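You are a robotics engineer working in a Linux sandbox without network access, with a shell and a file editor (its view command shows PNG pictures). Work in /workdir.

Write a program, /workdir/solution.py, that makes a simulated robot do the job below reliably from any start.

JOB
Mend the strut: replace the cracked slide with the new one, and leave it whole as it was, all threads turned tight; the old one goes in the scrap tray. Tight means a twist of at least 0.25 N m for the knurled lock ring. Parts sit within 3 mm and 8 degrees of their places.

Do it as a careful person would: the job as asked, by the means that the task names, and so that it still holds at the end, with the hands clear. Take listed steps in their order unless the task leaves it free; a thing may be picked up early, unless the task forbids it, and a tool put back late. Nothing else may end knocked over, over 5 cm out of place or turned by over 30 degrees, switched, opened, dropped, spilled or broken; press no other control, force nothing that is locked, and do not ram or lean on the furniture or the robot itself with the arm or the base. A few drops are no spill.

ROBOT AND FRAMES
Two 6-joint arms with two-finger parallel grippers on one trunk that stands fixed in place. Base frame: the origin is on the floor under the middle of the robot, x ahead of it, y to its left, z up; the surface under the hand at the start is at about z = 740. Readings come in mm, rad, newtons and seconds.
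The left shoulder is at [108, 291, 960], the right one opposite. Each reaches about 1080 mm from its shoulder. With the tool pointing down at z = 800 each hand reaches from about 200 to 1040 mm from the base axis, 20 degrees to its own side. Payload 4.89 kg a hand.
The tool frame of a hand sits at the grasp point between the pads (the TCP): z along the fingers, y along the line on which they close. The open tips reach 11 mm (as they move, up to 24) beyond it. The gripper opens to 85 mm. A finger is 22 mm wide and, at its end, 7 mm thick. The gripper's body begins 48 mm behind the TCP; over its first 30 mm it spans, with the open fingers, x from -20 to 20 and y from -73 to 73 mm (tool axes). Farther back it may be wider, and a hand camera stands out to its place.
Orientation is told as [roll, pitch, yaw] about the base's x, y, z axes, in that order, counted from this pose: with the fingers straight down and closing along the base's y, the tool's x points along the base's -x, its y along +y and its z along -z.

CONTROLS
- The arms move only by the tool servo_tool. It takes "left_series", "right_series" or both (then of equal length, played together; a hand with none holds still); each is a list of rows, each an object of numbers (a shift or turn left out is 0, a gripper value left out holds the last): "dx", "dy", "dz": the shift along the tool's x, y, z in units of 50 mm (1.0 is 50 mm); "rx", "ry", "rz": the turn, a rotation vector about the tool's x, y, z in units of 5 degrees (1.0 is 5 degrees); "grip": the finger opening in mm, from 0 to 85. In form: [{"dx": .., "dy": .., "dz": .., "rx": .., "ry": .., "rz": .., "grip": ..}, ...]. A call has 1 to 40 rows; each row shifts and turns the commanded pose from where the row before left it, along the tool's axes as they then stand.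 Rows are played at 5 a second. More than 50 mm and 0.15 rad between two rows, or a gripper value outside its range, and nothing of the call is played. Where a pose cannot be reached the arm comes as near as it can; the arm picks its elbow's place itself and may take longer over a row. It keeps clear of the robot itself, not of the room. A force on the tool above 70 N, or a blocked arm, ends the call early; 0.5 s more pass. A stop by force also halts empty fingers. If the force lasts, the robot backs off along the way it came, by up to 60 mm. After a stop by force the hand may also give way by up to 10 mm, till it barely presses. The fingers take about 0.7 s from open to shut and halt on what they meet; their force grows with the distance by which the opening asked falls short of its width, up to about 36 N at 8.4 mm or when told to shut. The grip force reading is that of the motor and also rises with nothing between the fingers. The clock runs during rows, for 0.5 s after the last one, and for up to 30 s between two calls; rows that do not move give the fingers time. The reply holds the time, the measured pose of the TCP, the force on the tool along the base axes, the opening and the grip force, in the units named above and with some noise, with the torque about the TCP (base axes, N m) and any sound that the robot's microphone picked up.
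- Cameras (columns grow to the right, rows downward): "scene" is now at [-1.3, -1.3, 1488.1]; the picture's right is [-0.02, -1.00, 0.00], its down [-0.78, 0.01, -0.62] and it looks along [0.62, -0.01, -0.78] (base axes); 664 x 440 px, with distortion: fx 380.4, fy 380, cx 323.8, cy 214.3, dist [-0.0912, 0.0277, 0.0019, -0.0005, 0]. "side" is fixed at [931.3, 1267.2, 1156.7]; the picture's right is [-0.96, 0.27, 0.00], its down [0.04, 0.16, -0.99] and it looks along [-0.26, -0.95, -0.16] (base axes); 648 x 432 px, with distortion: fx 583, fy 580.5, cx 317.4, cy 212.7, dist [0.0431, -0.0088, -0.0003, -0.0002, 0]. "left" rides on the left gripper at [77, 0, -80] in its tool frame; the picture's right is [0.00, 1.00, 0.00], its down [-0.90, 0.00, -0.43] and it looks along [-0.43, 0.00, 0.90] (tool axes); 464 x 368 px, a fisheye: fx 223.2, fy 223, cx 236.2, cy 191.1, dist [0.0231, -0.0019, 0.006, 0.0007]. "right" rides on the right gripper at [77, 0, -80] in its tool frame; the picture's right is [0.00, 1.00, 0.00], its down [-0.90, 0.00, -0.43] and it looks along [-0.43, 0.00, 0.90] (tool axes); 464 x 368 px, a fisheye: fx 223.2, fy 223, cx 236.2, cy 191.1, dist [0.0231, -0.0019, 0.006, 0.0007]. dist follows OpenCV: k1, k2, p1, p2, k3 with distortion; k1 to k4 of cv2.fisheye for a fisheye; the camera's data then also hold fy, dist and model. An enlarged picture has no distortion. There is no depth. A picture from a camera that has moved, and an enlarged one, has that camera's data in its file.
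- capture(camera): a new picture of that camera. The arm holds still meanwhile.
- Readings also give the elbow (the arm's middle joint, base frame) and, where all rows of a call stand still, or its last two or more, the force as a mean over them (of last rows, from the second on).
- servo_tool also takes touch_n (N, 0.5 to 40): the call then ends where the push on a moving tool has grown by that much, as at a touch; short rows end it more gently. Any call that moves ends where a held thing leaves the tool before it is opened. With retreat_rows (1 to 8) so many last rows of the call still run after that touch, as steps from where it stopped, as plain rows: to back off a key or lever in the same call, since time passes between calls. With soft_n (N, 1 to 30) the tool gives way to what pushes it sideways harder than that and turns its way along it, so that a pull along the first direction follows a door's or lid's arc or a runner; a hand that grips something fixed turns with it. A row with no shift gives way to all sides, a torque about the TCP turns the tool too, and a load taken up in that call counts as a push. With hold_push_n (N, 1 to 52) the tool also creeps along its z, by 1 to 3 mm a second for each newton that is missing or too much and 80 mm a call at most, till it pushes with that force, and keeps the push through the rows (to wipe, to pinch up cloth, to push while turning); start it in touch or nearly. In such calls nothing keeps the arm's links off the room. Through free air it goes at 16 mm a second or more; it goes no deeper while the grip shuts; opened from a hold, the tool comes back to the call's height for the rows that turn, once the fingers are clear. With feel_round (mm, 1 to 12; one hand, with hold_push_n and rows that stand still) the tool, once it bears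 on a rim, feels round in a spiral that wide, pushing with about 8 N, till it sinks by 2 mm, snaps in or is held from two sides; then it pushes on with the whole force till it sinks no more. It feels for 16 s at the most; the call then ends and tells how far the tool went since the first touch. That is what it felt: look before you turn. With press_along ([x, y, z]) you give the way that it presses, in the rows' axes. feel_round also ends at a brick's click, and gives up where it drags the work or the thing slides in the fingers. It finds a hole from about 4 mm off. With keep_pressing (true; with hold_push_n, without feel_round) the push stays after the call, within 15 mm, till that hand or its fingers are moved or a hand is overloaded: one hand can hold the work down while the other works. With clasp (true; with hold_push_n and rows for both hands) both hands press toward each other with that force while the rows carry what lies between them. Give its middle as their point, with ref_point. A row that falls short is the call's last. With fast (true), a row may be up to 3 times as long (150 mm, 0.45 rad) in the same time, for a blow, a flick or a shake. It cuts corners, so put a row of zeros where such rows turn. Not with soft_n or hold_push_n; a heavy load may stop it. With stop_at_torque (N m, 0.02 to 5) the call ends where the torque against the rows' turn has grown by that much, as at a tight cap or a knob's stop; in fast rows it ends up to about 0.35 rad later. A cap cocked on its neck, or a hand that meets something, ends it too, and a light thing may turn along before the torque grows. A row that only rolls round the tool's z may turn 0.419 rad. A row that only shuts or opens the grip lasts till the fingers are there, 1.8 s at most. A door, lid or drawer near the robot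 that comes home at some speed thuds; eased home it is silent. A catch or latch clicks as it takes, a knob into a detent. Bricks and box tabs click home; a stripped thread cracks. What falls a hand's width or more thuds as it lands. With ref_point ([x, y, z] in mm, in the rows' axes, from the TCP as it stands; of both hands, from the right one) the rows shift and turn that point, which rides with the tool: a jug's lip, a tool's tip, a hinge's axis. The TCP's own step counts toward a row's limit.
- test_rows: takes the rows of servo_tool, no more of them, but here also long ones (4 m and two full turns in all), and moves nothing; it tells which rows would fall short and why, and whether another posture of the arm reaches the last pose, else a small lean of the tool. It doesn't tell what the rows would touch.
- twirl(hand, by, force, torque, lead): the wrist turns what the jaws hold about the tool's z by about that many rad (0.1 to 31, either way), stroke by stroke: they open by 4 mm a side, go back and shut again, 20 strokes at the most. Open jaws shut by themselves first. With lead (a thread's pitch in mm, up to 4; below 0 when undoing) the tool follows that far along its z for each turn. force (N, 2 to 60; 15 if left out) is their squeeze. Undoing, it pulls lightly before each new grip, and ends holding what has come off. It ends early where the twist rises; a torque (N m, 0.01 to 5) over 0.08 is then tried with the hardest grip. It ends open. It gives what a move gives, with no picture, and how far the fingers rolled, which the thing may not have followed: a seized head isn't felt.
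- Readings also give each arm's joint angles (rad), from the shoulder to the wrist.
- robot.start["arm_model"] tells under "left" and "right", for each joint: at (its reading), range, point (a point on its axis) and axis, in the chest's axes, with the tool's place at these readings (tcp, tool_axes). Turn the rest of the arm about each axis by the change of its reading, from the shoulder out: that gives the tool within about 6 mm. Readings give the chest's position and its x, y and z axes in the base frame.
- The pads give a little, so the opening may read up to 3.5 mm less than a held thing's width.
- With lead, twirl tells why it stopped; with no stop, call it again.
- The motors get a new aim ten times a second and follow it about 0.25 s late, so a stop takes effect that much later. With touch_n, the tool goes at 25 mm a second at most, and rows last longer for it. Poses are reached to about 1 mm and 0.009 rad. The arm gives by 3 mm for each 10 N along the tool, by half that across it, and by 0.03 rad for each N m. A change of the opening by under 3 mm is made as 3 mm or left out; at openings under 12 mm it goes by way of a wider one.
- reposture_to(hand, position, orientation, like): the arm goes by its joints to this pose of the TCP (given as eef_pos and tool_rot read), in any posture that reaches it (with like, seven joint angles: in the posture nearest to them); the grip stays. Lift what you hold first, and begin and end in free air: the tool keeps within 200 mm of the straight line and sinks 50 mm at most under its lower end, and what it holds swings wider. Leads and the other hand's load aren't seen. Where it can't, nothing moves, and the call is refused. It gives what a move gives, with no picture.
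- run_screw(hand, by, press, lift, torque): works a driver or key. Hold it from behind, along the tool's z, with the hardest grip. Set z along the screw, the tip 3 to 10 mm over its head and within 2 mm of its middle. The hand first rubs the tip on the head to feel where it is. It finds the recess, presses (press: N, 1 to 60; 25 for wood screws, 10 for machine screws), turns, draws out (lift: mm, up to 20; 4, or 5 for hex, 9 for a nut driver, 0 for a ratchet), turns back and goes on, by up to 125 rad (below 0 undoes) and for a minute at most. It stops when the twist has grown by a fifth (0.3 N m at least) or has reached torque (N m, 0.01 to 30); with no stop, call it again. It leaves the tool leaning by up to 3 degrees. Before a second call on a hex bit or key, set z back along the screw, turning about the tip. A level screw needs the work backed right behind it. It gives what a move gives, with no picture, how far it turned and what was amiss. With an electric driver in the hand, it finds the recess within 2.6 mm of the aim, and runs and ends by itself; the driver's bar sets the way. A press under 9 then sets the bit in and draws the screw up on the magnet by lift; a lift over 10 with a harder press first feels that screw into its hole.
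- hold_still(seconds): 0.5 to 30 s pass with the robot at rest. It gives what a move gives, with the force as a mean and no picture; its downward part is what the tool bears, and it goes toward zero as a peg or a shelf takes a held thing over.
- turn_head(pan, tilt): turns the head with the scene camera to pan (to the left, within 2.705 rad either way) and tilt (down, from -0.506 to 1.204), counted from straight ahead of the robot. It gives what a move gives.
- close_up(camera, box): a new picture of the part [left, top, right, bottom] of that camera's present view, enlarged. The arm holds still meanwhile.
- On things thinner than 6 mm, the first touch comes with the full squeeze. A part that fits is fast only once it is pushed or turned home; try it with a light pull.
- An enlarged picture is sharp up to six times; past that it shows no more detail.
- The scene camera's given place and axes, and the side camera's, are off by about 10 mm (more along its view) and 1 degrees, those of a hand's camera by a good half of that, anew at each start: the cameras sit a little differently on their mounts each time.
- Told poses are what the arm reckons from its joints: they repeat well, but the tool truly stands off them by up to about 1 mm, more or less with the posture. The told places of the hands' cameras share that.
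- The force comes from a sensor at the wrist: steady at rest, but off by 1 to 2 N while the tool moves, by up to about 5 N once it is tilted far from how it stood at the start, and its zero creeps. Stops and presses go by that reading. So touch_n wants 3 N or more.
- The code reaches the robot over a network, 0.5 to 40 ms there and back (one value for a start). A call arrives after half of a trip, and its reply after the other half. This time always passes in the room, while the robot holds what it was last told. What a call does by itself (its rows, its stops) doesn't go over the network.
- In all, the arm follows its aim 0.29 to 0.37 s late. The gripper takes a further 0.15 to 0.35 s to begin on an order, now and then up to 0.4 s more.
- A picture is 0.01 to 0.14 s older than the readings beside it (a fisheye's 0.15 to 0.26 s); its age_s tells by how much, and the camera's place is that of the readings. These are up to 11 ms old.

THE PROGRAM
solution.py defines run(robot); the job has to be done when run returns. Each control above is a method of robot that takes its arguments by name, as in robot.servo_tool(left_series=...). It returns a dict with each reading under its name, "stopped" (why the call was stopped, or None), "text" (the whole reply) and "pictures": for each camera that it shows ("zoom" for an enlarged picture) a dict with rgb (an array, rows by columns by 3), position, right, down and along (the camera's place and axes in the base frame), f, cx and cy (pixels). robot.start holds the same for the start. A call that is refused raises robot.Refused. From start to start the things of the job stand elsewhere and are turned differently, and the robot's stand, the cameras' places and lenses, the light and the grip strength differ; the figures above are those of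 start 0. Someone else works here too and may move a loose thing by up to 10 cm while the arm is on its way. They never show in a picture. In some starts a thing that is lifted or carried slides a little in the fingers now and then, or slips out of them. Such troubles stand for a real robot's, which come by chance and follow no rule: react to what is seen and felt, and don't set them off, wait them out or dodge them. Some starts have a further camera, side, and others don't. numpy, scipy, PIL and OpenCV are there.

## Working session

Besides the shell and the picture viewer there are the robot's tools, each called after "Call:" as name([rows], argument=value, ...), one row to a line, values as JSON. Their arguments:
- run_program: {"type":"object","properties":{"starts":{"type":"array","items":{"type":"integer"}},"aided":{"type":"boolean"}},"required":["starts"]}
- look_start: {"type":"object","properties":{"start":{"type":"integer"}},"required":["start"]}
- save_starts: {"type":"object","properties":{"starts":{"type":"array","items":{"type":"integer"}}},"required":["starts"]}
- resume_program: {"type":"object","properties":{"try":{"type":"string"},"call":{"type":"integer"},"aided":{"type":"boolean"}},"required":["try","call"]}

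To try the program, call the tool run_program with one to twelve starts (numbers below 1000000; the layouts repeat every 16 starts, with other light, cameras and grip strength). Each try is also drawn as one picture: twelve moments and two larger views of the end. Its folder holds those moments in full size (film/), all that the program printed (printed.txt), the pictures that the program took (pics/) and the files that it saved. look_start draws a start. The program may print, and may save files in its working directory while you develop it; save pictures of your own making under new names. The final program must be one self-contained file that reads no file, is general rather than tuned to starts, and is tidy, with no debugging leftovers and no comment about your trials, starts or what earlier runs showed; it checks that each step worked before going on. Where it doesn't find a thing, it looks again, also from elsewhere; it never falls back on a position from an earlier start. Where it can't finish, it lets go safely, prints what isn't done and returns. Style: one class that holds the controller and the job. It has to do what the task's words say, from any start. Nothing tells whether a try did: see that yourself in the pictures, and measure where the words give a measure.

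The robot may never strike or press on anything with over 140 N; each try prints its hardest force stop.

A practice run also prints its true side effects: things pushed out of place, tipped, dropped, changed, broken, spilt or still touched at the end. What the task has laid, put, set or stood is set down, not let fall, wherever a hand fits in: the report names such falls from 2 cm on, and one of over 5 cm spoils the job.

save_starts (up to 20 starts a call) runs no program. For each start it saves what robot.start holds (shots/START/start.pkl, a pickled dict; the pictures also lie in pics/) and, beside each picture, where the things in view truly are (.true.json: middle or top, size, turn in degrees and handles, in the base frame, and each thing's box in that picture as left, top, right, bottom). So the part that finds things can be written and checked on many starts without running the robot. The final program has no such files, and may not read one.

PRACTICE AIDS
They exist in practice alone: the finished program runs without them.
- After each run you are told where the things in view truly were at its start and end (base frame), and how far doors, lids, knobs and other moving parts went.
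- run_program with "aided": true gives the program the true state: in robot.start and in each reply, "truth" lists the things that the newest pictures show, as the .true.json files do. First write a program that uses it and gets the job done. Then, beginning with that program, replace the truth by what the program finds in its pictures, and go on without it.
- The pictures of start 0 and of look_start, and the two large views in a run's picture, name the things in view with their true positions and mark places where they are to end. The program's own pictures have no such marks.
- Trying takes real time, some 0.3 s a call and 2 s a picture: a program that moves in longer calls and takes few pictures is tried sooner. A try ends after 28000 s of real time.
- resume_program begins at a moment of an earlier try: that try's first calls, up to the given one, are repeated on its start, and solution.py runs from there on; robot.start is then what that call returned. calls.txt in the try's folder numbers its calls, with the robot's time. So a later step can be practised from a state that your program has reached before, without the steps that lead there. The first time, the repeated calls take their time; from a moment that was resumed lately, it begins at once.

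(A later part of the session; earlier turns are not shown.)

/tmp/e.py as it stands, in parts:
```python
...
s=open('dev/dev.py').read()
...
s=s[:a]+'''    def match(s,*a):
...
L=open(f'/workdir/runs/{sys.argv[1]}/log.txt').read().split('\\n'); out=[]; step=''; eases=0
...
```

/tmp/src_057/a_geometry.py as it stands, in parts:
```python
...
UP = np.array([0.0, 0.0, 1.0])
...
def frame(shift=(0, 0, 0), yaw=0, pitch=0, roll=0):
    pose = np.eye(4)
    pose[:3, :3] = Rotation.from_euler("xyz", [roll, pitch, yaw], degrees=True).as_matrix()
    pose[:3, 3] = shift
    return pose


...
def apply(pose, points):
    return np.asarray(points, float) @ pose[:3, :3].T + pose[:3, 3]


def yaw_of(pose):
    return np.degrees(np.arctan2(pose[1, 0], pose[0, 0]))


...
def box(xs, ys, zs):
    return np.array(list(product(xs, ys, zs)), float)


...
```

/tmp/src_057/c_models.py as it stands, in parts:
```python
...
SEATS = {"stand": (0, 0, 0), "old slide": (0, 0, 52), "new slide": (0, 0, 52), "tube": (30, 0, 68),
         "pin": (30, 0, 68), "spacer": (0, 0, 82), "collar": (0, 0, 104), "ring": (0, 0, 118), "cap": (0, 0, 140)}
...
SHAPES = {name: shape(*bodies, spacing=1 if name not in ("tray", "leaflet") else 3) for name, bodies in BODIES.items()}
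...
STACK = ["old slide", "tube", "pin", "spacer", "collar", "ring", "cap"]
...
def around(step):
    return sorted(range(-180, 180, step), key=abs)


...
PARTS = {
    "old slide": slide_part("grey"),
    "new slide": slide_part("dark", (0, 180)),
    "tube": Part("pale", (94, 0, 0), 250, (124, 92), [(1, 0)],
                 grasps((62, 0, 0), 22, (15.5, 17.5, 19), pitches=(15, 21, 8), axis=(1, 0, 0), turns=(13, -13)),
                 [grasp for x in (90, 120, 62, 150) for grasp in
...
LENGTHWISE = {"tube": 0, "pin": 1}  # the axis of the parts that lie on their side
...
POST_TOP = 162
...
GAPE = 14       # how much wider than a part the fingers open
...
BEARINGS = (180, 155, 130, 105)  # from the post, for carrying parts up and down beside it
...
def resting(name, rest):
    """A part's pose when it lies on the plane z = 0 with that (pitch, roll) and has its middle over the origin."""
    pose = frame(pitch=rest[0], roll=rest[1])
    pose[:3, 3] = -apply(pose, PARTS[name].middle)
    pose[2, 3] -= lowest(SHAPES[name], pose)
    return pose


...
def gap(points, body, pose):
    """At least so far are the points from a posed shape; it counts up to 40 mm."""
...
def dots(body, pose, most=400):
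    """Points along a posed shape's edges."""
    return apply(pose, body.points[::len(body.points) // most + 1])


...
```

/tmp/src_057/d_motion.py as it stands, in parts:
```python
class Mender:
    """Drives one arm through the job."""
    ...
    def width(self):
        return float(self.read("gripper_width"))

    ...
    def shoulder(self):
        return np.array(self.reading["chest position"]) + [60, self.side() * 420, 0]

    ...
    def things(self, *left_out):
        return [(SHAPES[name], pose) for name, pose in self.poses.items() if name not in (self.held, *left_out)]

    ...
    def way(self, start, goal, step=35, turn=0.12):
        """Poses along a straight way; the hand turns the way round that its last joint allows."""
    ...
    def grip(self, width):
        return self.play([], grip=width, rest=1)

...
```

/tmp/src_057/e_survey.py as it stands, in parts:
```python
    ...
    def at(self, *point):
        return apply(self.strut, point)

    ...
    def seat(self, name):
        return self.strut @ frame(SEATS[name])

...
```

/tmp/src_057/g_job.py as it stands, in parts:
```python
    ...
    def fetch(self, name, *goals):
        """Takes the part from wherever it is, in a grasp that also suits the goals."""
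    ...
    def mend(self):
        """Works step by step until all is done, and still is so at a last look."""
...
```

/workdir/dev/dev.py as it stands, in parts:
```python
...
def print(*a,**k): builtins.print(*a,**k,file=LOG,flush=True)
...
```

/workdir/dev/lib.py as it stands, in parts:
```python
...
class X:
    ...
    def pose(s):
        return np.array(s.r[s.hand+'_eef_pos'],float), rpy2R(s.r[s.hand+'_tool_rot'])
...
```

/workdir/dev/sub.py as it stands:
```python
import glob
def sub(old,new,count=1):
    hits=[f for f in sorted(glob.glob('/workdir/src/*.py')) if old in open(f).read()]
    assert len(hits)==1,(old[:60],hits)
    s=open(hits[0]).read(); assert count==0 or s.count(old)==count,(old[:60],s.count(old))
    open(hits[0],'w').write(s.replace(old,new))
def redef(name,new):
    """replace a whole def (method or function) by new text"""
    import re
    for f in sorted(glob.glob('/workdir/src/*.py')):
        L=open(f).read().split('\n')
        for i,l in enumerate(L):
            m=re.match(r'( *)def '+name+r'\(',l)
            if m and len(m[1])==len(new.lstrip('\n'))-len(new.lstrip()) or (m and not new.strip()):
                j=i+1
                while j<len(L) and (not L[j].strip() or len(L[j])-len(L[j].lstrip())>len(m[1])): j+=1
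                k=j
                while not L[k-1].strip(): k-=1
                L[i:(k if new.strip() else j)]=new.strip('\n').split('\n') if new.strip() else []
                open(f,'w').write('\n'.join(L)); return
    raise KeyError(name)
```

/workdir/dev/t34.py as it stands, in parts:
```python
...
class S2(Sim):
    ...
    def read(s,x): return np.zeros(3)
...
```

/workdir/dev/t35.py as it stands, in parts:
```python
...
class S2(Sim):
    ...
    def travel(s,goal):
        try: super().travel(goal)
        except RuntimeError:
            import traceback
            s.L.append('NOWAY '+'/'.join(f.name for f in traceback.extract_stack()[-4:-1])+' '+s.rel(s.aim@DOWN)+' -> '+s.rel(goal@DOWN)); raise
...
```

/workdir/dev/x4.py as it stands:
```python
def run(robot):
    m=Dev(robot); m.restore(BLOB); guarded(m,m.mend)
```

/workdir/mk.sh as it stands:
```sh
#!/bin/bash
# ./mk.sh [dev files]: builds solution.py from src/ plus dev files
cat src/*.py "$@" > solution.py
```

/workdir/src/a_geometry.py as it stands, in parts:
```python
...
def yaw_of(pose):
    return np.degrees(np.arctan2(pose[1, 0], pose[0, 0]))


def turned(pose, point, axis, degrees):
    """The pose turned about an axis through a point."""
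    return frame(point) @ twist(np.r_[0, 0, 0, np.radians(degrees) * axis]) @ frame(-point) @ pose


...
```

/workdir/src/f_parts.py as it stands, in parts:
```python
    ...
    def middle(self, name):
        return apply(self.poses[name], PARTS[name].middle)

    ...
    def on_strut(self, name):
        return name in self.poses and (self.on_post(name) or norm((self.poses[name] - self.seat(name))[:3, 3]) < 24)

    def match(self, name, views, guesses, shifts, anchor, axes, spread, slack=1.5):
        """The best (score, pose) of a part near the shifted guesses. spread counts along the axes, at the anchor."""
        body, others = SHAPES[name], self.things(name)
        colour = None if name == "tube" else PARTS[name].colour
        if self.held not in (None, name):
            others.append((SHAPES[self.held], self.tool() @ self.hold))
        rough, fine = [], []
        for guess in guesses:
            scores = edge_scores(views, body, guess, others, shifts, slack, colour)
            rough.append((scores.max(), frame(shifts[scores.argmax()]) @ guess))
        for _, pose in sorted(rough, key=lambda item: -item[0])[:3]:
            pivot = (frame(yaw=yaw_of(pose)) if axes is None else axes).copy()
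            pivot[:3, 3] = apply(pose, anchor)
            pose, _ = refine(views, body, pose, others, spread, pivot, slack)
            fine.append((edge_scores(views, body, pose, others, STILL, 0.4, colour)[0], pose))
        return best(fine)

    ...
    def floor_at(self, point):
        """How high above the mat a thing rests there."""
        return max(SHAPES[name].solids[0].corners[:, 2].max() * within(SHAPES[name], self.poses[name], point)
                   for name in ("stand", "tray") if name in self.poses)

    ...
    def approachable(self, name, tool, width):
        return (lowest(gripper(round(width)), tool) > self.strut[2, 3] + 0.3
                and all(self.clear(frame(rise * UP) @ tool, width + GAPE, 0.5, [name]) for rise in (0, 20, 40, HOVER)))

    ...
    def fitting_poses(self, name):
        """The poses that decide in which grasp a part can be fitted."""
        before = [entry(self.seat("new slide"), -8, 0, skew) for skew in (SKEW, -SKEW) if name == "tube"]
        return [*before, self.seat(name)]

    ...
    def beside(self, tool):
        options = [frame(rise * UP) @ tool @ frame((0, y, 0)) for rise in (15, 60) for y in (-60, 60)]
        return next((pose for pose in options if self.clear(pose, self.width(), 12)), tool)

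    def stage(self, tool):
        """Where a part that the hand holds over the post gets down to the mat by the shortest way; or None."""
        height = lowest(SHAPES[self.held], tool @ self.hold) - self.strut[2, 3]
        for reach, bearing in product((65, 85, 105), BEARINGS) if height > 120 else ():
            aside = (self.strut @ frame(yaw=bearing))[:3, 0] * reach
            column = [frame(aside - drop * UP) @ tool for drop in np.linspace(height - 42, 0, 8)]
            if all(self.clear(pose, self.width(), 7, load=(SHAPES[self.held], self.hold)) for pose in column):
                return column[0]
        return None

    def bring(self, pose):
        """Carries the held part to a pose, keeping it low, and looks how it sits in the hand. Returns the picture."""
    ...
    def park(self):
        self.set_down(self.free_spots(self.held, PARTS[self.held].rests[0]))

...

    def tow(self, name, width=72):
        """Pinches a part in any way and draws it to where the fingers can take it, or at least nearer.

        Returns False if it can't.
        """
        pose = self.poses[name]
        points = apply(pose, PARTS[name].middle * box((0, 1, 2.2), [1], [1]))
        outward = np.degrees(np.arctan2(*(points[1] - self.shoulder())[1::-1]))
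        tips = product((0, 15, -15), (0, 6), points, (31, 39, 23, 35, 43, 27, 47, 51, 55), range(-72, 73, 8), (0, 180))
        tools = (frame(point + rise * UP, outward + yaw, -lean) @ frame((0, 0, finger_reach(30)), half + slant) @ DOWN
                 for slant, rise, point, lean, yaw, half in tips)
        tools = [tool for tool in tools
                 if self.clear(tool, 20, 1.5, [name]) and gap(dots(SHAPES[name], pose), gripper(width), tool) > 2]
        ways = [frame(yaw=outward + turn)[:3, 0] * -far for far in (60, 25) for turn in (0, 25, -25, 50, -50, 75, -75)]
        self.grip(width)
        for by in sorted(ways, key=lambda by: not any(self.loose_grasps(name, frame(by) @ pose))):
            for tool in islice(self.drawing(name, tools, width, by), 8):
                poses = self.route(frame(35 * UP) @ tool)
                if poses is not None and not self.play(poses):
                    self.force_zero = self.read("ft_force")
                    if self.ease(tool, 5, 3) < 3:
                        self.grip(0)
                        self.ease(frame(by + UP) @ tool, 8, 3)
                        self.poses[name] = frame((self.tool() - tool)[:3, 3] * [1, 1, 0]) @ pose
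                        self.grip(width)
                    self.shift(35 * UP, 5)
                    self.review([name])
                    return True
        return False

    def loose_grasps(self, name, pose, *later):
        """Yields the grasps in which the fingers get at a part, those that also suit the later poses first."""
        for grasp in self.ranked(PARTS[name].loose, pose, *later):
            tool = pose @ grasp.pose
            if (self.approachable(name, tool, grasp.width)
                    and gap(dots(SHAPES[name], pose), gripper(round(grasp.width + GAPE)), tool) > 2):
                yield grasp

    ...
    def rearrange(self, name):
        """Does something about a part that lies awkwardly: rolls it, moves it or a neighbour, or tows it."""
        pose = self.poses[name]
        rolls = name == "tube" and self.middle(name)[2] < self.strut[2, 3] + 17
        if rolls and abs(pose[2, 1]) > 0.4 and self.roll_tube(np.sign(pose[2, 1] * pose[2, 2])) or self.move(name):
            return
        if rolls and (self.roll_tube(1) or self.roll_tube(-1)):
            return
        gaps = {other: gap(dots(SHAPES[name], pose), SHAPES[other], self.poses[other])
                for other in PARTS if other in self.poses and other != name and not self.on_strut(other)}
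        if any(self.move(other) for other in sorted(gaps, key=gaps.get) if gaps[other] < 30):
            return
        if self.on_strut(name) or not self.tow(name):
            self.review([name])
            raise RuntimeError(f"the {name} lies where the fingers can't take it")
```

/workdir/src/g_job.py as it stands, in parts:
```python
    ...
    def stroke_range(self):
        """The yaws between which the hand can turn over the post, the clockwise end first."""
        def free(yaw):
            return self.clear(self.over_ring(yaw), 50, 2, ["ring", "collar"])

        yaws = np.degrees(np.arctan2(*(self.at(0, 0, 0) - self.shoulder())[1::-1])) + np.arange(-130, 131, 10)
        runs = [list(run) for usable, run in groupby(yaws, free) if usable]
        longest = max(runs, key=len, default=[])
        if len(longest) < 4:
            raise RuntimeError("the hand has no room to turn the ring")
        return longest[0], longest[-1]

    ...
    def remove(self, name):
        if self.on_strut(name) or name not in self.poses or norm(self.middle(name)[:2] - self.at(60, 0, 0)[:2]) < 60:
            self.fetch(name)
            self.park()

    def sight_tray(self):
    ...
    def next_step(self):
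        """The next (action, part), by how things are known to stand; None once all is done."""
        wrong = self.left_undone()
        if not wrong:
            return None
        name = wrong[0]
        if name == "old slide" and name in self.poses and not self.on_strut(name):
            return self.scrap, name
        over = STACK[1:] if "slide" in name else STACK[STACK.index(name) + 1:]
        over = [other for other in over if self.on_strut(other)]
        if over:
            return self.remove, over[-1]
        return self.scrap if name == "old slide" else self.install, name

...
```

```bash
cd /workdir && cat > /tmp/ed.py <<'EOF'
exec(open('dev/sub.py').read())
sub('''        ways = [frame(yaw=outward + turn)[:3, 0] * -far for far in (60, 25) for turn in (0, 25, -25, 50, -50, 75, -75)]
''','''        ways = [frame(yaw=handy + turn)[:3, 0] * far for far in (60, 25) for turn in around(20)[:11]]
''')
sub('''        outward = np.degrees(np.arctan2(*(points[1] - self.shoulder())[1::-1]))
''','''        outward, handy = bearing(points[1] - self.shoulder()), bearing(self.at(*PARTS[name].spot, 0) - points[1])
''')
sub('''def turned(pose''','''def bearing(way):
    return np.degrees(np.arctan2(way[1], way[0]))


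def turned(pose''')
sub('''    return np.degrees(np.arctan2(pose[1, 0], pose[0, 0]))''','''    return bearing(pose[:3, 0])''')
sub('''yaws = np.degrees(np.arctan2(*(self.at(0, 0, 0) - self.shoulder())[1::-1])) + np.arange(-130, 131, 10)''','''yaws = bearing(self.at(0, 0, 0) - self.shoulder()) + np.arange(-130, 131, 10)''')
sub('''        for reach, bearing in product((65, 85, 105), BEARINGS) if height > 120 else ():
            aside = (self.strut @ frame(yaw=bearing))[:3, 0] * reach''','''        for reach, yaw in product((65, 85, 105), BEARINGS) if height > 120 else ():
            aside = (self.strut @ frame(yaw=yaw))[:3, 0] * reach''')
EOF
python3 /tmp/ed.py; grep -n "bearing" src/*.py | cut -c1-150; awk 'length>120' src/*.py;  time timeout 500 python3 dev/t34.py | cut -c1-220 | awk '!/^ok/ || /\] \[.*\] \[[0-9]+ lean.*\] \[[0-9]+ lean/'; ./mk.sh dev/dev.py dev/state.py dev/x4.py
```

```text
src/a_geometry.py:52:    return bearing(pose[:3, 0])
src/a_geometry.py:55:def bearing(way):
src/f_parts.py:440:        outward, handy = bearing(points[1] - self.shoulder()), bearing(self.at(*PARTS[name].spot, 0) - points[1])
src/g_job.py:9:        yaws = bearing(self.at(0, 0, 0) - self.shoulder()) + np.arange(-130, 131, 10)
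NONE 049_start65 [391. -63.  15.] yaw-59 up1 d1025 4.0s 
NONE 049_start65 [406.  20.  15.] yaw-73 up1 d1055 3.7s 
NONE 054_start68 [481. 186.  15.] yaw-68 up1 d1083 2.7s 
NONE 054_start68 [487. 122.  15.] yaw-68 up1 d1076 2.7s 
NONE 057_start93 [386.  94.  15.] yaw-68 up1 d1090 2.2s 
NONE 057_start93 [369. -12.  15.] yaw-71 up1 d1051 3.3s 
NONE 057_start93 [389.  44.  15.] yaw44 up1 d1081 2.6s 
NONE 057_start93 [383.  71.  15.] yaw-72 up1 d1081 2.5s 
real	2m9.407s
user	3m59.938s
sys	0m0.123s
```

Call:
resume_program(try="057_start93", call=191, aided=true)

```text
start 93: the program ran to its end; ended at 954 s after 290 calls; force stops 0; side effects: none; picture: runs/058_start93/film.png
truly, at the start (base frame, mm): new slide middle [1057.0, -206.0, 755.0], turned 110.0 degrees; brace tube middle [854.0, -245.0, 808.0], turned -180.0 degrees; brace pin middle [760.0, -234.0, 808.0], turned -180.0 degrees; spacer sleeve middle [730.0, -245.0, 833.0], turned -180.0 degrees; strap collar middle [720.0, -245.0, 851.0], turned -180.0 degrees; knurled lock ring middle [730.0, -245.0, 866.0], turned -180.0 degrees; eye cap middle [730.0, -245.0, 907.0], turned -180.0 degrees; cracked slide middle [744.0, -245.0, 807.0], turned -180.0 degrees; scrap tray top [456.0, -253.0, 744.0], turned 178.0 degrees; set screw box middle [440.0, -520.0, 762.0], turned 177.0 degrees; scrap tray middle [456.0, -253.0, 755.0], turned 178.0 degrees
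truly, at the end (base frame, mm): new slide middle [743.0, -246.0, 807.0], turned 178.0 degrees; brace tube middle [854.0, -245.0, 808.0], turned -179.0 degrees; brace pin middle [759.0, -235.0, 808.0], turned -180.0 degrees; spacer sleeve middle [730.0, -244.0, 833.0], turned 180.0 degrees; strap collar middle [719.0, -244.0, 851.0], turned 180.0 degrees; knurled lock ring middle [730.0, -245.0, 866.0], turned -116.0 degrees; eye cap middle [730.0, -245.0, 907.0], turned 180.0 degrees; cracked slide middle [456.0, -253.0, 759.0], turned -180.0 degrees; scrap tray top [456.0, -253.0, 744.0], turned 178.0 degrees; scrap tray middle [456.0, -253.0, 755.0], turned 178.0 degrees; set screw box middle [440.0, -520.0, 762.0], turned 177.0 degrees; strut leaflet middle [810.0, -451.0, 873.0], turned -168.0 degrees
```

```bash
cd /workdir; cut -c1-170 runs/058_start93/log.txt | head -50
```

```text
== 371s install new slide
    rearrange new slide
    loose new slide 0.31 [322.8  51.9  -0.5] [-70.    0.7   0.1] err [-2.2 58.3 -0.9] -2 tilt 0
    NOT THERE new slide
    loose new slide 0.64 [323.7  -6.5   0.8] [-68.5   0.5   0. ] err [-0.9  0.1  0.4] -1 tilt 0
    loose new slide 0.64 [323.7  -6.5   0.7] [-68.6   0.4   0. ] err [-0.9  0.1  0.4] -1 tilt 0
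    loose new slide 0.17 [325.8 -39.   18.3] [112.4  11.   90.3] err [ 4.9 -1.4  0.3] -180 tilt 0
    loose new slide 0.18 [326.7 -39.5  17. ] [113.2  10.2  90.7] err [ 5.5 -1.8 -0.8] -179 tilt 0
    loose new slide 0.15 [353.4 -27.8  18.2] [111.5  10.5 -89.1] err [ 4.8 -1.3  0.7] 179 tilt 0
    loose new slide 0.17 [331.8  -4.8  19.6] [-72.    5.9 -91.4] err [20.6  6.4  2.6] -4 tilt 0
    loose new slide 0.62 [323.7  -6.5   0.6] [-68.8   0.5  -0.1] err [-0.9  0.1  0.2] -1 tilt 0
    loose new slide 0.62 [323.8  -6.5   0.6] [-68.9   0.4  -0.1] err [-0.9  0.1  0.2] -1 tilt 0
    HUNT new slide [323.7  -6.5   0.7] [-68.6   0.4   0. ] err [-0.9  0.1  0.4] -1 tilt 0
    rearrange new slide
    loose new slide 0.66 [303.7  47.4   0.4] [-50.9   0.5  -0.2] err [-1.1  0.2  0.1] 0 tilt 0
    sight new slide [303.7  47.4   0.4] [-50.9   0.5  -0.2] err [-1.1  0.2  0.1] 0 tilt 0
    rearrange new slide
    loose new slide 0.72 [303.7  47.5   0.9] [-51.    0.2  -0.2] err [-1.2  0.4  0.6] -0 tilt 0
    sight new slide [303.7  47.5   0.9] [-51.    0.2  -0.2] err [-1.2  0.4  0.6] -0 tilt 0
470.2   play LOST : p [284.1  52.7 104.4] [-116.4   14.2   18.4] F [ 1.1 -0.8 -0.1] Mz 0.03 w 0.0 stopped in row 8 (right hand): the held thing left the tool; the comma
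new slide: the new slide has left the fingers
470.2   RECOVER held new slide: p [284.1  52.7 104.4] [-116.4   14.2   18.4] F [ 1.1 -0.8 -0.1] Mz 0.03 w 0.0 stopped in row 8 (right hand): the held thing left the tool;
    loose new slide 0.70 [309.7  29.6   1. ] [-24.3   0.5   0. ] err [-1.3  0.4  0.6] -0 tilt 0
    loose new slide 0.42 [309.8  29.4   0.7] [-43.6   0.2  -0.7] err [-3.7 -3.4  0.4] -20 tilt 0
    loose new slide 0.15 [317.9  40.7  17.8] [-33.5   9.8  89.8] err [-2.7 -2.8  0.2] -10 tilt 0
    loose new slide 0.18 [342.4   6.2  13.9] [163.1   7.9  87.5] err [10.1  1.  -2.6] -173 tilt 0
    loose new slide 0.13 [307.9  15.4  16. ] [-12.8   8.9 -90.9] err [ 0.7  3.5 -1.6] 11 tilt 0
    loose new slide 0.15 [350.6  35.   14.9] [163.7   8.1 -90.2] err [ 9.8  0.9 -2.4] -172 tilt 0
    loose new slide 0.67 [309.8  29.6   0.8] [-24.4   0.6  -0.2] err [-1.2  0.4  0.4] -1 tilt 0
    loose new slide 0.41 [310.2  29.6  30.6] [-67.7   0.4 179.7] err [-8.4 -6.6  0.2] -44 tilt 0
    HUNT new slide [309.7  29.6   1. ] [-24.3   0.5   0. ] err [-1.3  0.4  0.6] -0 tilt 0
== 493s install new slide
    rearrange new slide
    loose new slide 0.67 [310.   29.6   0.5] [-24.2   0.5  -0. ] err [-1.   0.4  0.1] -0 tilt 0
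    sight new slide [310.   29.6   0.5] [-24.2   0.5  -0. ] err [-1.   0.4  0.1] -0 tilt 0
526.5   ease f3 short 4.5: p [-171.1  147.7   33.8] [ 13.4 -24.   -0.1] F [ 1.1 -0.6  0.7] Mz 0.07 w 33.7 
    loose new slide 0.75 [-162.5  150.1    0.3] [ 0.   0.2 -0.2] err [-0.2  0.4  0. ] -0 tilt 0
    sight new slide [-162.5  150.1    0.3] [ 0.   0.2 -0.2] err [-0.2  0.4  0. ] -0 tilt 0
562.8   ease f3 short 5.7: p [39.7 -0.3 84. ] [-0.2 25.  -0.2] F [-2.  -1.7  1.4] Mz 0.14 w 19.2 
    post new slide 0.73 [ 0.6 -0.1 52.1] [1.6 0.2 0.1] err [-0.3  0.3 -0.2] -0 tilt 0
    sight new slide [ 0.6 -0.1 52.1] [1.6 0.2 0.1] err [-0.3  0.3 -0.2] -0 tilt 0
== 568s install tube
    loose tube 0.62 [30.  93.2 14.4] [ -0.2  -0.  -14.4] err [-0.5 -0.4  1.2] -0 tilt 15
    sight tube [30.  93.2 14.4] [ -0.2  -0.  -14.4] err [-0.5 -0.4  1.2] -0 tilt 15
604.0   ease f3 short 9.3: p [95.8 -6.2 89.9] [ 4.3 15.1 16.1] F [ 0.5  0.1 -0.1] Mz -0.12 w 21.8 
    loose tube 0.71 [29.2 -0.7 67.4] [ 0.  -0.1  1.5] err [-0.5  0.2 -0.6] -0 tilt 0
    seated tube 0.70 [29.2 -0.8 67.8] [ 0.1 -0.   0.8] err [-0.5  0.1 -0.5] 0 tilt 0
    sight tube [29.2 -0.8 67.8] [ 0.1 -0.   0.8] err [-0.5  0.1 -0.5] 0 tilt 0
== 620s install pin
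    loose pin 0.66 [-29.2  90.8   7.5] [ 0.7 -0.   0.2] err [-0.9  0.5  0.3] 1 tilt 90
```

```bash
cd /workdir && cat > dev/t38.py <<'EOF'
# planning-only fetch for any dropped part
import sys
exec(open('/workdir/dev/t35.py').read().split("def job(run)")[0])
RUNS=['057_start93','057_start94','057_start91','057_start86','057_start88','054_start68']
class S3(S2):
    def take(s,name,g):
        if s.L.count('take')>=4: raise KeyError
        return super().take(name,g)
def job(a):
    run,name=a; out=[]; C=Counter(); rng=np.random.default_rng(int(ARG[1]))
    for k in range(int(ARG[0])):
        m=S3(run,'install '+name); m.L=[]; part=PARTS[name]; t0=time.process_time()
        while True:
            p=m.at(rng.uniform(-130,280),rng.uniform(-110,190),0); rest=part.rests[rng.integers(len(part.rests))]
            P=frame(p+m.floor_at(p)*UP,rng.uniform(0,360))@resting(name,rest)
            if name=='tube': P=P@frame(roll=rng.choice([15,-15,45,-45,75,-75]))
            if min(gap(dots(SHAPES[name],frame(2*UP)@P),*t) for t in m.things(name))>1 and min(gap(dots(*t),SHAPES[name],frame(2*UP)@P) for t in m.things(name))>1: break
        m.poses[name]=P; q=apply(inv(m.strut),m.middle(name)); r='FAIL'
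        for k in range(2):
            try:
                m.fetch(name,*m.fitting_poses(name)); r='ok'; break
            except KeyError: r='LOOP'; break
            except RuntimeError as e:
                m.L.append(str(e)[:30])
                if m.held: break
                if "can't take" in str(e): r='NONE'; break
        C[r]+=1; dt=time.process_time()-t0
        if r!='ok' or k or dt>40: out.append(f"  {r} {q.round()} yaw{yaw_of(inv(m.strut)@P):.0f} rest{rest} {dt:.0f}s "+' | '.join(m.L[:7]))
    return '\n'.join([f'{run} {name} {dict(C)}']+out)
if __name__=='__main__':
    for r in Pool(2).imap_unordered(job,list(product(RUNS[:int(ARG[2])],ARG[3:]))): print(r,flush=True)
EOF
nohup python3 dev/t38.py 12 1 4 "new slide" pin spacer collar ring cap tube > view/t38.txt 2>&1 &
sleep 560; cat view/t38.txt | cut -c1-250
```

```text
multiprocessing.pool.RemoteTraceback: 
"""
Traceback (most recent call last):
  File "/workdir/dev/t38.py", line 12, in job
    m=S3(run,'install '+name); m.L=[]; part=PARTS[name]; t0=time.process_time()
  File "<string>", line 5, in __init__
IndexError: list index out of range
"""

The above exception was the direct cause of the following exception:

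Traceback (most recent call last):
  File "/workdir/dev/t38.py", line 31, in <module>
    for r in Pool(2).imap_unordered(job,list(product(RUNS[:int(ARG[2])],ARG[3:]))): print(r,flush=True)
             ~~~~~~~~~~~~~~~~~~~~~~^^^^^^^^^^^^^^^^^^^^^^^^^^^^^^^^^^^^^^^^^^^^^^^
IndexError: list index out of range
```

```bash
cd /workdir && sed -i "s/^RUNS=\['057_start93'/RUNS=['049_start61'/" dev/t38.py && nohup python3 dev/t38.py 12 1 4 "new slide" pin spacer collar ring cap tube > view/t38.txt 2>&1 &
cd /workdir; for i in $(seq 56); do sleep 10; pgrep -f t38.py >/dev/null || break; done; cat view/t38.txt | cut -c1-250
```

```text
049_start61 pin {'ok': 11, 'NONE': 1}
  NONE [ 91. -11.  19.] yaw-76 rest(0, 0) 5s tow | the pin lies where the fingers
049_start61 new slide {'ok': 12}
049_start61 spacer {'ok': 10, 'NONE': 2}
  NONE [ 91. -11.  23.] yaw-76 rest(0, 0) 12s tow | the spacer lies where the fing
  NONE [113. -32.  23.] yaw-177 rest(0, 0) 12s tow | the spacer lies where the fing
049_start61 ring {'ok': 9, 'NONE': 2, 'FAIL': 1}
  NONE [ 91. -11.  20.] yaw-76 rest(0, 0) 12s tow | the ring lies where the finger
  FAIL [-47. -31.  20.] yaw-90 rest(0, 0) 10s take | NOWAY take/take/take [-50.5 -91.3 116.5] [  0.1 -11.9  -0. ] -> [-50.6 -31.3 101.5] [  0.1 -11.9  -0. ] | there is no free way | take | NOWAY take/take/take [-50.5 -91.3 116.5] [  0.1 -11.9  -0. ] 
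  NONE [113. -32.  20.] yaw-177 rest(0, 0) 11s tow | the ring lies where the finger
049_start61 collar {'ok': 10, 'FAIL': 1, 'NONE': 1}
  FAIL [ 91. -11.  19.] yaw-76 rest(0, 0) 2s take | NOWAY move/set_down/bring [ 94.8 -10.1  78.5] [-166.2  -12.1   -0. ] -> [110.  156.2  61.7] [-90. -12.  -0.] | there is no free way
  NONE [113. -32.  24.] yaw-177 rest(-20, 90) 11s tow | the collar lies where the fing
049_start61 tube {'ok': 12}
049_start61 cap {'ok': 12}
057_start94 new slide {'ok': 12}
057_start94 pin {'NONE': 2, 'ok': 10}
  NONE [ 91. -11.  19.] yaw-121 rest(0, 0) 8s tow | the pin lies where the fingers
  NONE [113. -32.  19.] yaw139 rest(0, 0) 9s tow | the pin lies where the fingers
057_start94 spacer {'ok': 11, 'NONE': 1}
  NONE [ 91. -11.  23.] yaw-121 rest(0, 0) 14s tow | the spacer lies where the fing
057_start94 ring {'ok': 11, 'FAIL': 1}
  FAIL [ 91. -11.  20.] yaw-121 rest(0, 0) 2s take | NOWAY move/set_down/bring [ 94.8 -10.7  81.5] [-175.  -12.    0.] -> [ 37.5 155.4  64.7] [-54. -12.   0.] | there is no free way
057_start94 collar {'ok': 10, 'NONE': 2}
  NONE [ 91. -11.  19.] yaw-121 rest(0, 0) 11s tow | the collar lies where the fing
  NONE [113. -32.  24.] yaw139 rest(-20, 90) 12s tow | the collar lies where the fing
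057_start94 tube {'ok': 12}
057_start94 cap {'ok': 11, 'NONE': 1}
  NONE [113. -32.  27.] yaw139 rest(30, 90) 16s tow | the cap lies where the fingers
057_start91 pin {'ok': 11, 'NONE': 1}
  NONE [ 91. -11.  19.] yaw-76 rest(0, 0) 6s tow | the pin lies where the fingers
057_start91 new slide {'ok': 12}
057_start91 spacer {'ok': 10, 'NONE': 2}
  NONE [ 91. -11.  23.] yaw-76 rest(0, 0) 11s tow | the spacer lies where the fing
  NONE [113. -32.  23.] yaw-177 rest(0, 0) 12s tow | the spacer lies where the fing
057_start91 collar {'ok': 10, 'FAIL': 1, 'NONE': 1}
  FAIL [ 91. -11.  19.] yaw-76 rest(0, 0) 2s take | NOWAY move/set_down/bring [ 94.7 -10.1  78.5] [13.9 12.   0. ] -> [110.  156.2  61.7] [90. 12.  0.] | there is no free way
  NONE [113. -32.  24.] yaw-177 rest(-20, 90) 9s tow | the collar lies where the fing
057_start91 ring {'ok': 9, 'NONE': 2, 'FAIL': 1}
  NONE [ 91. -11.  20.] yaw-76 rest(0, 0) 10s tow | the ring lies where the finger
  FAIL [-47. -31.  20.] yaw-90 rest(0, 0) 9s take | NOWAY take/take/take [-50.5 -91.3 116.5] [  0.2 -12.   -0. ] -> [-50.7 -31.3 101.5] [  0.2 -12.   -0. ] | there is no free way | take | NOWAY take/take/take [-50.5 -91.3 116.5] [  0.2 -12.   -0. ] -
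  NONE [113. -32.  20.] yaw-177 rest(0, 0) 11s tow | the ring lies where the finger
057_start91 cap {'ok': 12}
057_start91 tube {'ok': 12}
057_start86 new slide {'ok': 12}
```

```bash
cd /workdir && pkill -f t38.py; cat > dev/t39.py <<'EOF'
import sys
exec(open('/workdir/dev/t35.py').read().split("def job(run)")[0])
def job(a):
    run,name=a; rng=np.random.default_rng(0); out=[f'{run} {name}']
    m=S2(run,'install '+name); part=PARTS[name]; tube=m.poses['tube']
    for v in range(-70,61,10):
        row=''
        for u in (-45,0,40,70,100,130,160,200):
            p=m.at(u,v,0); P=frame(p+m.floor_at(p)*UP,rng.uniform(0,360))@resting(name,part.rests[0])
            m.poses['tube']=tube; m.poses[name]=P
            if min(gap(dots(SHAPES[name],frame(2*UP)@P),*t) for t in m.things(name))<0: row+='     '; continue
            d=np.abs(apply(inv(m.strut),dots(SHAPES[name],P))[:,1]).min()
            a=any(m.loose_grasps(name,P)); m.poses.pop('tube')
            row+=f" {d:2.0f}"+('. ' if a else 'T ' if any(m.loose_grasps(name,P)) else 'X ')
        out.append(f'{v:4d} {row}')
    return out
if __name__=='__main__':
    R=Pool(2).map(job,list(product(['049_start61','057_start94'],['ring','pin','collar'])))
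    for i in (0,3):
        for rows in zip(*R[i:i+3]): print('|'.join(r.ljust(46) for r in rows))
EOF
time timeout 560 python3 dev/t39.py
```

```text
049_start61 ring                              |049_start61 pin                               |049_start61 collar                            
 -70  52.  52X  52.  52.  52.  52.  52.       | -70  50.  62X            55X            62X  | -70            52.  53.       54.  52X       
 -60                                          | -60                                52X       | -60                                          
 -50       32X  32.       32.  32.  32.  32.  | -50            39X       27.  30T  35X  31X  | -50       37X  25T       33.  28.  26.  28.  
 -40  22.       22T  22.  22.  22.  22.  22.  | -40  17X       18X  17X  27T  22T  27X       | -40            25T  26.  15.  17.  15.       
 -30  12.            12T  12T  12T  12T       | -30  10.        1X  17X   1.   9T   7X       | -30                  5T  14T  11T  17T       
 -20   2.             2T   2T   2T   2T       | -20   0X             3X   0T   0T  10T       | -20                  0T   0T   1T   0T       
 -10   0.             0T   0.   0T   0.       | -10   0X             1X   0T   0T            | -10             0X   0T   1T   0T   0.       
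   0   0.             1T   0.   0.   0.       |   0   0X             0X   0T   0T   0X       |   0             0X   0T   0T   0.            
  10   0.             0T   0.   0.   0.       |  10                  0T   0T   0T            |  10   0.        1T   0T   0T   0T   0.       
  20   2.             2T   2T   2T   2T       |  20   0X        0X   0X   0T   0.   0X       |  20                  6T   0T   4.            
  30  12.            12T  12.  12.  12.       |  30             7X  21X   8T  20T            |  30   5.             5T  14.   5T   5T       
  40  22.       22.  22.  22.  22.  22.  22.  |  40  17.  30X  13.  11.  11.  20T  11.       |  40  21.       20.  22.  25.  17.  23.  22X  
  50                                          |  50                                          |  50                                          
  60                                          |  60  50X                      50X            |  60                                          
057_start94 ring                              |057_start94 pin                               |057_start94 collar                            
 -70                                          | -70                                          | -70                                          
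 -60                                          | -60                      52X                 | -60                                          
 -50                                          | -50                                          | -50                                          
 -40  22.       22X  22.  22.  22.  22.  22.  | -40  11.  32X  20X  21X  13.  11.  13X  32X  | -40  24.            18.  28.  26.  27.       
 -30  12.            12.  12.  12T  12T       | -30   7X        6X  15T  10T  21T  15T  20X  | -30                  5T   7T   4.   5.       
 -20   2.             2T   2T   2T   2T       | -20   0X        0X   8T  12T  10T   0X       | -20                  0T   0T   0T            
 -10   0.             0T   0.   0.   0.       | -10   1X             0X   2T   0T            | -10                  0.   1.   0T   0.       
   0   0.             0.   0.   0.   0.       |   0                  0T   0T   0T   0X       |   0   0.             0.   0.   0.            
  10   0.             0T   0.   0.   0.       |  10                  0T   2T   0T   0X       |  10   0.             0.   1.   0T            
  20   2.             2T   2T   2T   2T       |  20                  6T   0T   0T   5X       |  20   0.             0T   5.   0T   0T       
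  30  12.            12T  12.  12.  12.       |  30                 12T  18T   9T   8X       |  30   7.             6T   4.   8T   9.       
  40  22.       22.  22.  22.  22.  22.  22.  |  40  11.            23T  17.  31T  21X  24X  |  40            15T  16.  18.  15.  17.       
  50  32.  32.       32.  32.  32.            |  50  21.  32.       36T  31T  26.            |  50  36.            25.  28.  31.            
  60                                          |  60                                          |  60                                          
real	0m30.359s
user	0m57.593s
sys	0m0.079s
```

```bash
cd /workdir && cat > /tmp/ed.py <<'EOF'
exec(open('dev/sub.py').read())
sub('''    def match(self, name, views''','''    def under_tube(self, name):
        """Whether a loose part lies where the fitted tube would keep the fingers from it."""
        if name == "tube" or name not in self.poses or self.on_strut(name):
            return False
        u, v, _ = dots(SHAPES[name], inv(self.strut) @ self.poses[name]).T
        return any((abs(u - 120) < 95) & (abs(v) < 24))

    def match(self, name, views''')
sub('''        over = STACK[1:] if "slide" in name else STACK[STACK.index(name) + 1:]
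        over = [other for other in over if self.on_strut(other)]
''','''        under = [other for other in wrong if self.under_tube(other)]
        over = STACK[1:] if under or "slide" in name else STACK[STACK.index(name) + 1:]
        over = under + [other for other in over if self.on_strut(other)]
''')
sub('''        if self.on_strut(name) or name not in self.poses or norm(self.middle(name)[:2] - self.at(60, 0, 0)[:2]) < 60:
            self.fetch(name)
            self.park()
''','''        self.fetch(name)
        self.park()
''')
sub('''    def tow(self, name, width=72):
        """Pinches a part in any way and draws it to where the fingers can take it, or at least nearer.
''','''    def tow(self, name, width):
        """Pinches a part in any way, from that opening, and draws it to where it can be taken, or at least nearer.
''')
sub('''        tips = product((0, 15, -15), (0, 6), points, (31, 39, 23, 35, 43, 27, 47, 51, 55), range(-72, 73, 8), (0, 180))
''','''        leans = (31, 39, 23, 35, 43, 27, 47, 51, 55, 0, -25)
        tips = product((0, 15, -15), (0, 6), np.unique(points, axis=0), leans, around(8)[:23], (0, 180))
''')
sub('''if self.on_strut(name) or not self.tow(name):''','''if self.on_strut(name) or not any(self.tow(name, width) for width in (72, 48, 28)):''')
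EOF
python3 /tmp/ed.py; python3 -c "
print(sorted(range(-180,180,8),key=abs)[:23], sorted(range(-180,180,20),key=abs)[:11])"; sed -n '/def take/,/def stage/p' src/f_parts.py
```

```text
[-4, 4, -12, 12, -20, 20, -28, 28, -36, 36, -44, 44, -52, 52, -60, 60, -68, 68, -76, 76, -84, 84, -92] [0, -20, 20, -40, 40, -60, 60, -80, 80, -100, 100]
    def take(self, name, grasp):
        """Takes the part and lifts it clear. Returns False if a last look shows that the grasp won't do."""
        part, planned = PARTS[name], self.poses[name]
        hover = frame(HOVER * UP) @ planned @ grasp.pose
        self.grip(min(grasp.width + GAPE, 85))
        self.travel(self.beside(hover))
        views = [self.close_look(name)]
        self.travel(hover)
        views.append(self.close_look(name))
        if not self.sight(name, views):
            self.hunt(name, apply(planned, part.middle))
        change = untwist(inv(planned) @ self.poses[name])
        tool = self.poses[name] @ grasp.pose
        if norm(change[:3]) > 8 or norm(change[3:]) > 0.45:
            return False
        if not self.approachable(name, tool, grasp.width):
            self.blocked.append(grasp)
            return False
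        self.force_zero = self.read("ft_force")
        self.go(frame(35 * UP) @ tool, 15, rest=0)
        if self.ease(tool, 6, 5) > 2:
            self.blocked.append(grasp)
            raise RuntimeError(f"something is in the way at the {name}")
        self.play([])
        self.hold = inv(self.tool()) @ self.poses[name]
        self.grip(0)
        if not -4 < self.width() - grasp.width < 2.5:
            raise RuntimeError(f"the fingers have missed the {name}")
        self.held, self.held_width = name, self.width()
        self.hold[1, 3] -= (self.hold @ grasp.pose)[1, 3]
        if self.on_strut(name):
            self.draw_off(name)
        else:
            self.shift(40 * UP, 10, rest=1)
        self.check_grip()
        return True

    def beside(self, tool):
        options = [frame(rise * UP) @ tool @ frame((0, y, 0)) for rise in (15, 60) for y in (-60, 60)]
        return next((pose for pose in options if self.clear(pose, self.width(), 12)), tool)

    def stage(self, tool):
```

```bash
cd /workdir && cat > /tmp/ed.py <<'EOF'
exec(open('dev/sub.py').read())
sub('''        self.grip(min(grasp.width + GAPE, 85))
        self.travel(self.beside(hover))''','''        self.blocked.append(grasp)  # until it has proved good
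        self.grip(min(grasp.width + GAPE, 85))
        self.travel(self.beside(hover))''')
sub('''norm(change[3:]) > 0.45:
            return False
        if not self.approachable(name, tool, grasp.width):
            self.blocked.append(grasp)
            return False''','''norm(change[3:]) > 0.45:
            self.blocked.pop()
            return False
        if not self.approachable(name, tool, grasp.width):
            return False''')
sub('''            self.blocked.append(grasp)
            raise RuntimeError(f"something is in the way''','''            raise RuntimeError(f"something is in the way''')
sub('''        self.held, self.held_width = name, self.width()
        self.hold[1, 3] -=''','''        self.blocked.pop()
        self.held, self.held_width = name, self.width()
        self.hold[1, 3] -=''')
sub("box((0, 1, 2.2), [1], [1])","box((0, 1, 2.1), [1], [1])")
sub("around(8)[:23]","around(9)[:21]")
EOF
python3 /tmp/ed.py; awk 'length>120' src/*.py
cat > dev/t40.py <<'EOF'
# planning-only mend() from a part dropped near the post till it is in hand for fitting
import sys
exec(open('/workdir/dev/t35.py').read().split("def job(run)")[0])
RUNS=['049_start61','057_start94','057_start91','057_start86','057_start88','054_start68']
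class Done(Exception): pass
class S3(S2):
    def take(s,name,g):
        if s.L.count('take')>=14: raise KeyError
        return super().take(name,g)
    def tow(s,name,w): r=Mender.tow(s,name,w); s.L.append(f'tow{w}'+'-+'[r]); return r
    def install(s,name):
        if name!=s.target and s.target in s.poses and not s.under_tube(s.target) and s.L.count('take'): raise Done
        s.fetch(name,*s.fitting_poses(name)); s.bring(frame(UP*60)@s.seat(name) if name in LENGTHWISE else frame(UP*(POST_TOP+20-SEATS[name][2]))@s.seat(name)); raise Done
    def in_tray(s,n): return True
    def unscrew(s): pass
    def attempt(s,action,name):
        s.L.append(action.__name__+' '+name)
        try: action(name)
        except RuntimeError as e:
            s.L.append(str(e)[:30]); s.errors+=1
            if s.held or s.errors>2 or "can't take" in str(e): raise
def job(a):
    run,name=a; out=[]; C=Counter(); rng=np.random.default_rng([int(ARG[1]),len(name),RUNS.index(run)])
    for k in range(int(ARG[0])):
        m=S3(run,'install '+name); m.L=[]; m.errors=0; m.target=name; part=PARTS[name]; t0=time.process_time()
        while True:
            p=m.at(rng.uniform(-90,110),rng.uniform(-75,85),0); rest=part.rests[rng.integers(len(part.rests))]
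            P=frame(p+m.floor_at(p)*UP,rng.uniform(0,360))@resting(name,rest)
            if min(gap(dots(SHAPES[name],frame(2*UP)@P),*t) for t in m.things(name))>1 and min(gap(dots(*t),SHAPES[name],frame(2*UP)@P) for t in m.things(name))>1: break
        m.poses[name]=P; q=apply(inv(m.strut),m.middle(name))
        try: m.mend(); r='??'
        except Done: r='ok'
        except KeyError: r='LOOP'
        except RuntimeError as e: r='NONE' if "can't take" in str(e) else 'FAIL'
        C[r]+=1; dt=time.process_time()-t0; C['tow']+=any('+' in x and 'tow' in x for x in m.L); C['under']+='remove tube' in m.L
        if r!='ok' or m.errors or dt>90: out.append(f"  {r} {q.round()} yaw{yaw_of(inv(m.strut)@P):.0f} rest{rest} {dt:.0f}s "+' | '.join(m.L[:12]))
    return '\n'.join([f'{run} {name} {dict(C)}']+out)
if __name__=='__main__':
    for r in Pool(2).imap_unordered(job,list(product(RUNS[:int(ARG[2])],ARG[3:]))): print(r,flush=True)
EOF
nohup python3 dev/t40.py 14 1 2 "new slide" pin spacer collar ring cap > view/t40.txt 2>&1 &
for i in $(seq 57); do sleep 10; pgrep -f t40.py >/dev/null || break; done; cat view/t40.txt | cut -c1-330
```

```text
049_start61 pin {'ok': 14, 'tow': 7, 'under': 3}
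049_start61 new slide {'ok': 13, 'tow': 0, 'under': 0, 'FAIL': 1}
  FAIL [64. 28. 27.] yaw3 rest(0, 180) 10s remove new slide | take | NOWAY move/set_down/bring [67.4 45.1 76.9] [81.2 60.   0.1] -> [-123.1   40.    69.5] [ 78.1 -27.7  24.5] | there is no free way
049_start61 spacer {'ok': 14, 'tow': 1, 'under': 3}
049_start61 collar {'ok': 14, 'tow': 2, 'under': 3}
049_start61 ring {'ok': 14, 'tow': 2, 'under': 3}
057_start94 new slide {'ok': 14, 'tow': 0, 'under': 0}
049_start61 cap {'ok': 13, 'tow': 4, 'under': 6, 'NONE': 1}
  NONE [ 24. -49.  27.] yaw133 rest(-60, 90) 28s remove ring | take | remove collar | take | remove spacer | take | remove pin | take | remove tube | take | remove cap | tow72-
057_start94 pin {'ok': 13, 'tow': 5, 'under': 4, 'NONE': 1}
  NONE [ 38. -42.  19.] yaw-169 rest(0, 0) 9s remove tube | take | remove pin | tow72- | tow48- | tow28- | the pin lies where the fingers
057_start94 spacer {'ok': 14, 'tow': 2, 'under': 6}
057_start94 ring {'ok': 14, 'tow': 1, 'under': 5}
057_start94 collar {'ok': 13, 'tow': 3, 'under': 7, 'LOOP': 1}
  LOOP [22. 84. 12.] yaw55 rest(-20, 90) 54s install collar | take | take | take | take | take | take | take | take | take | take | take
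```

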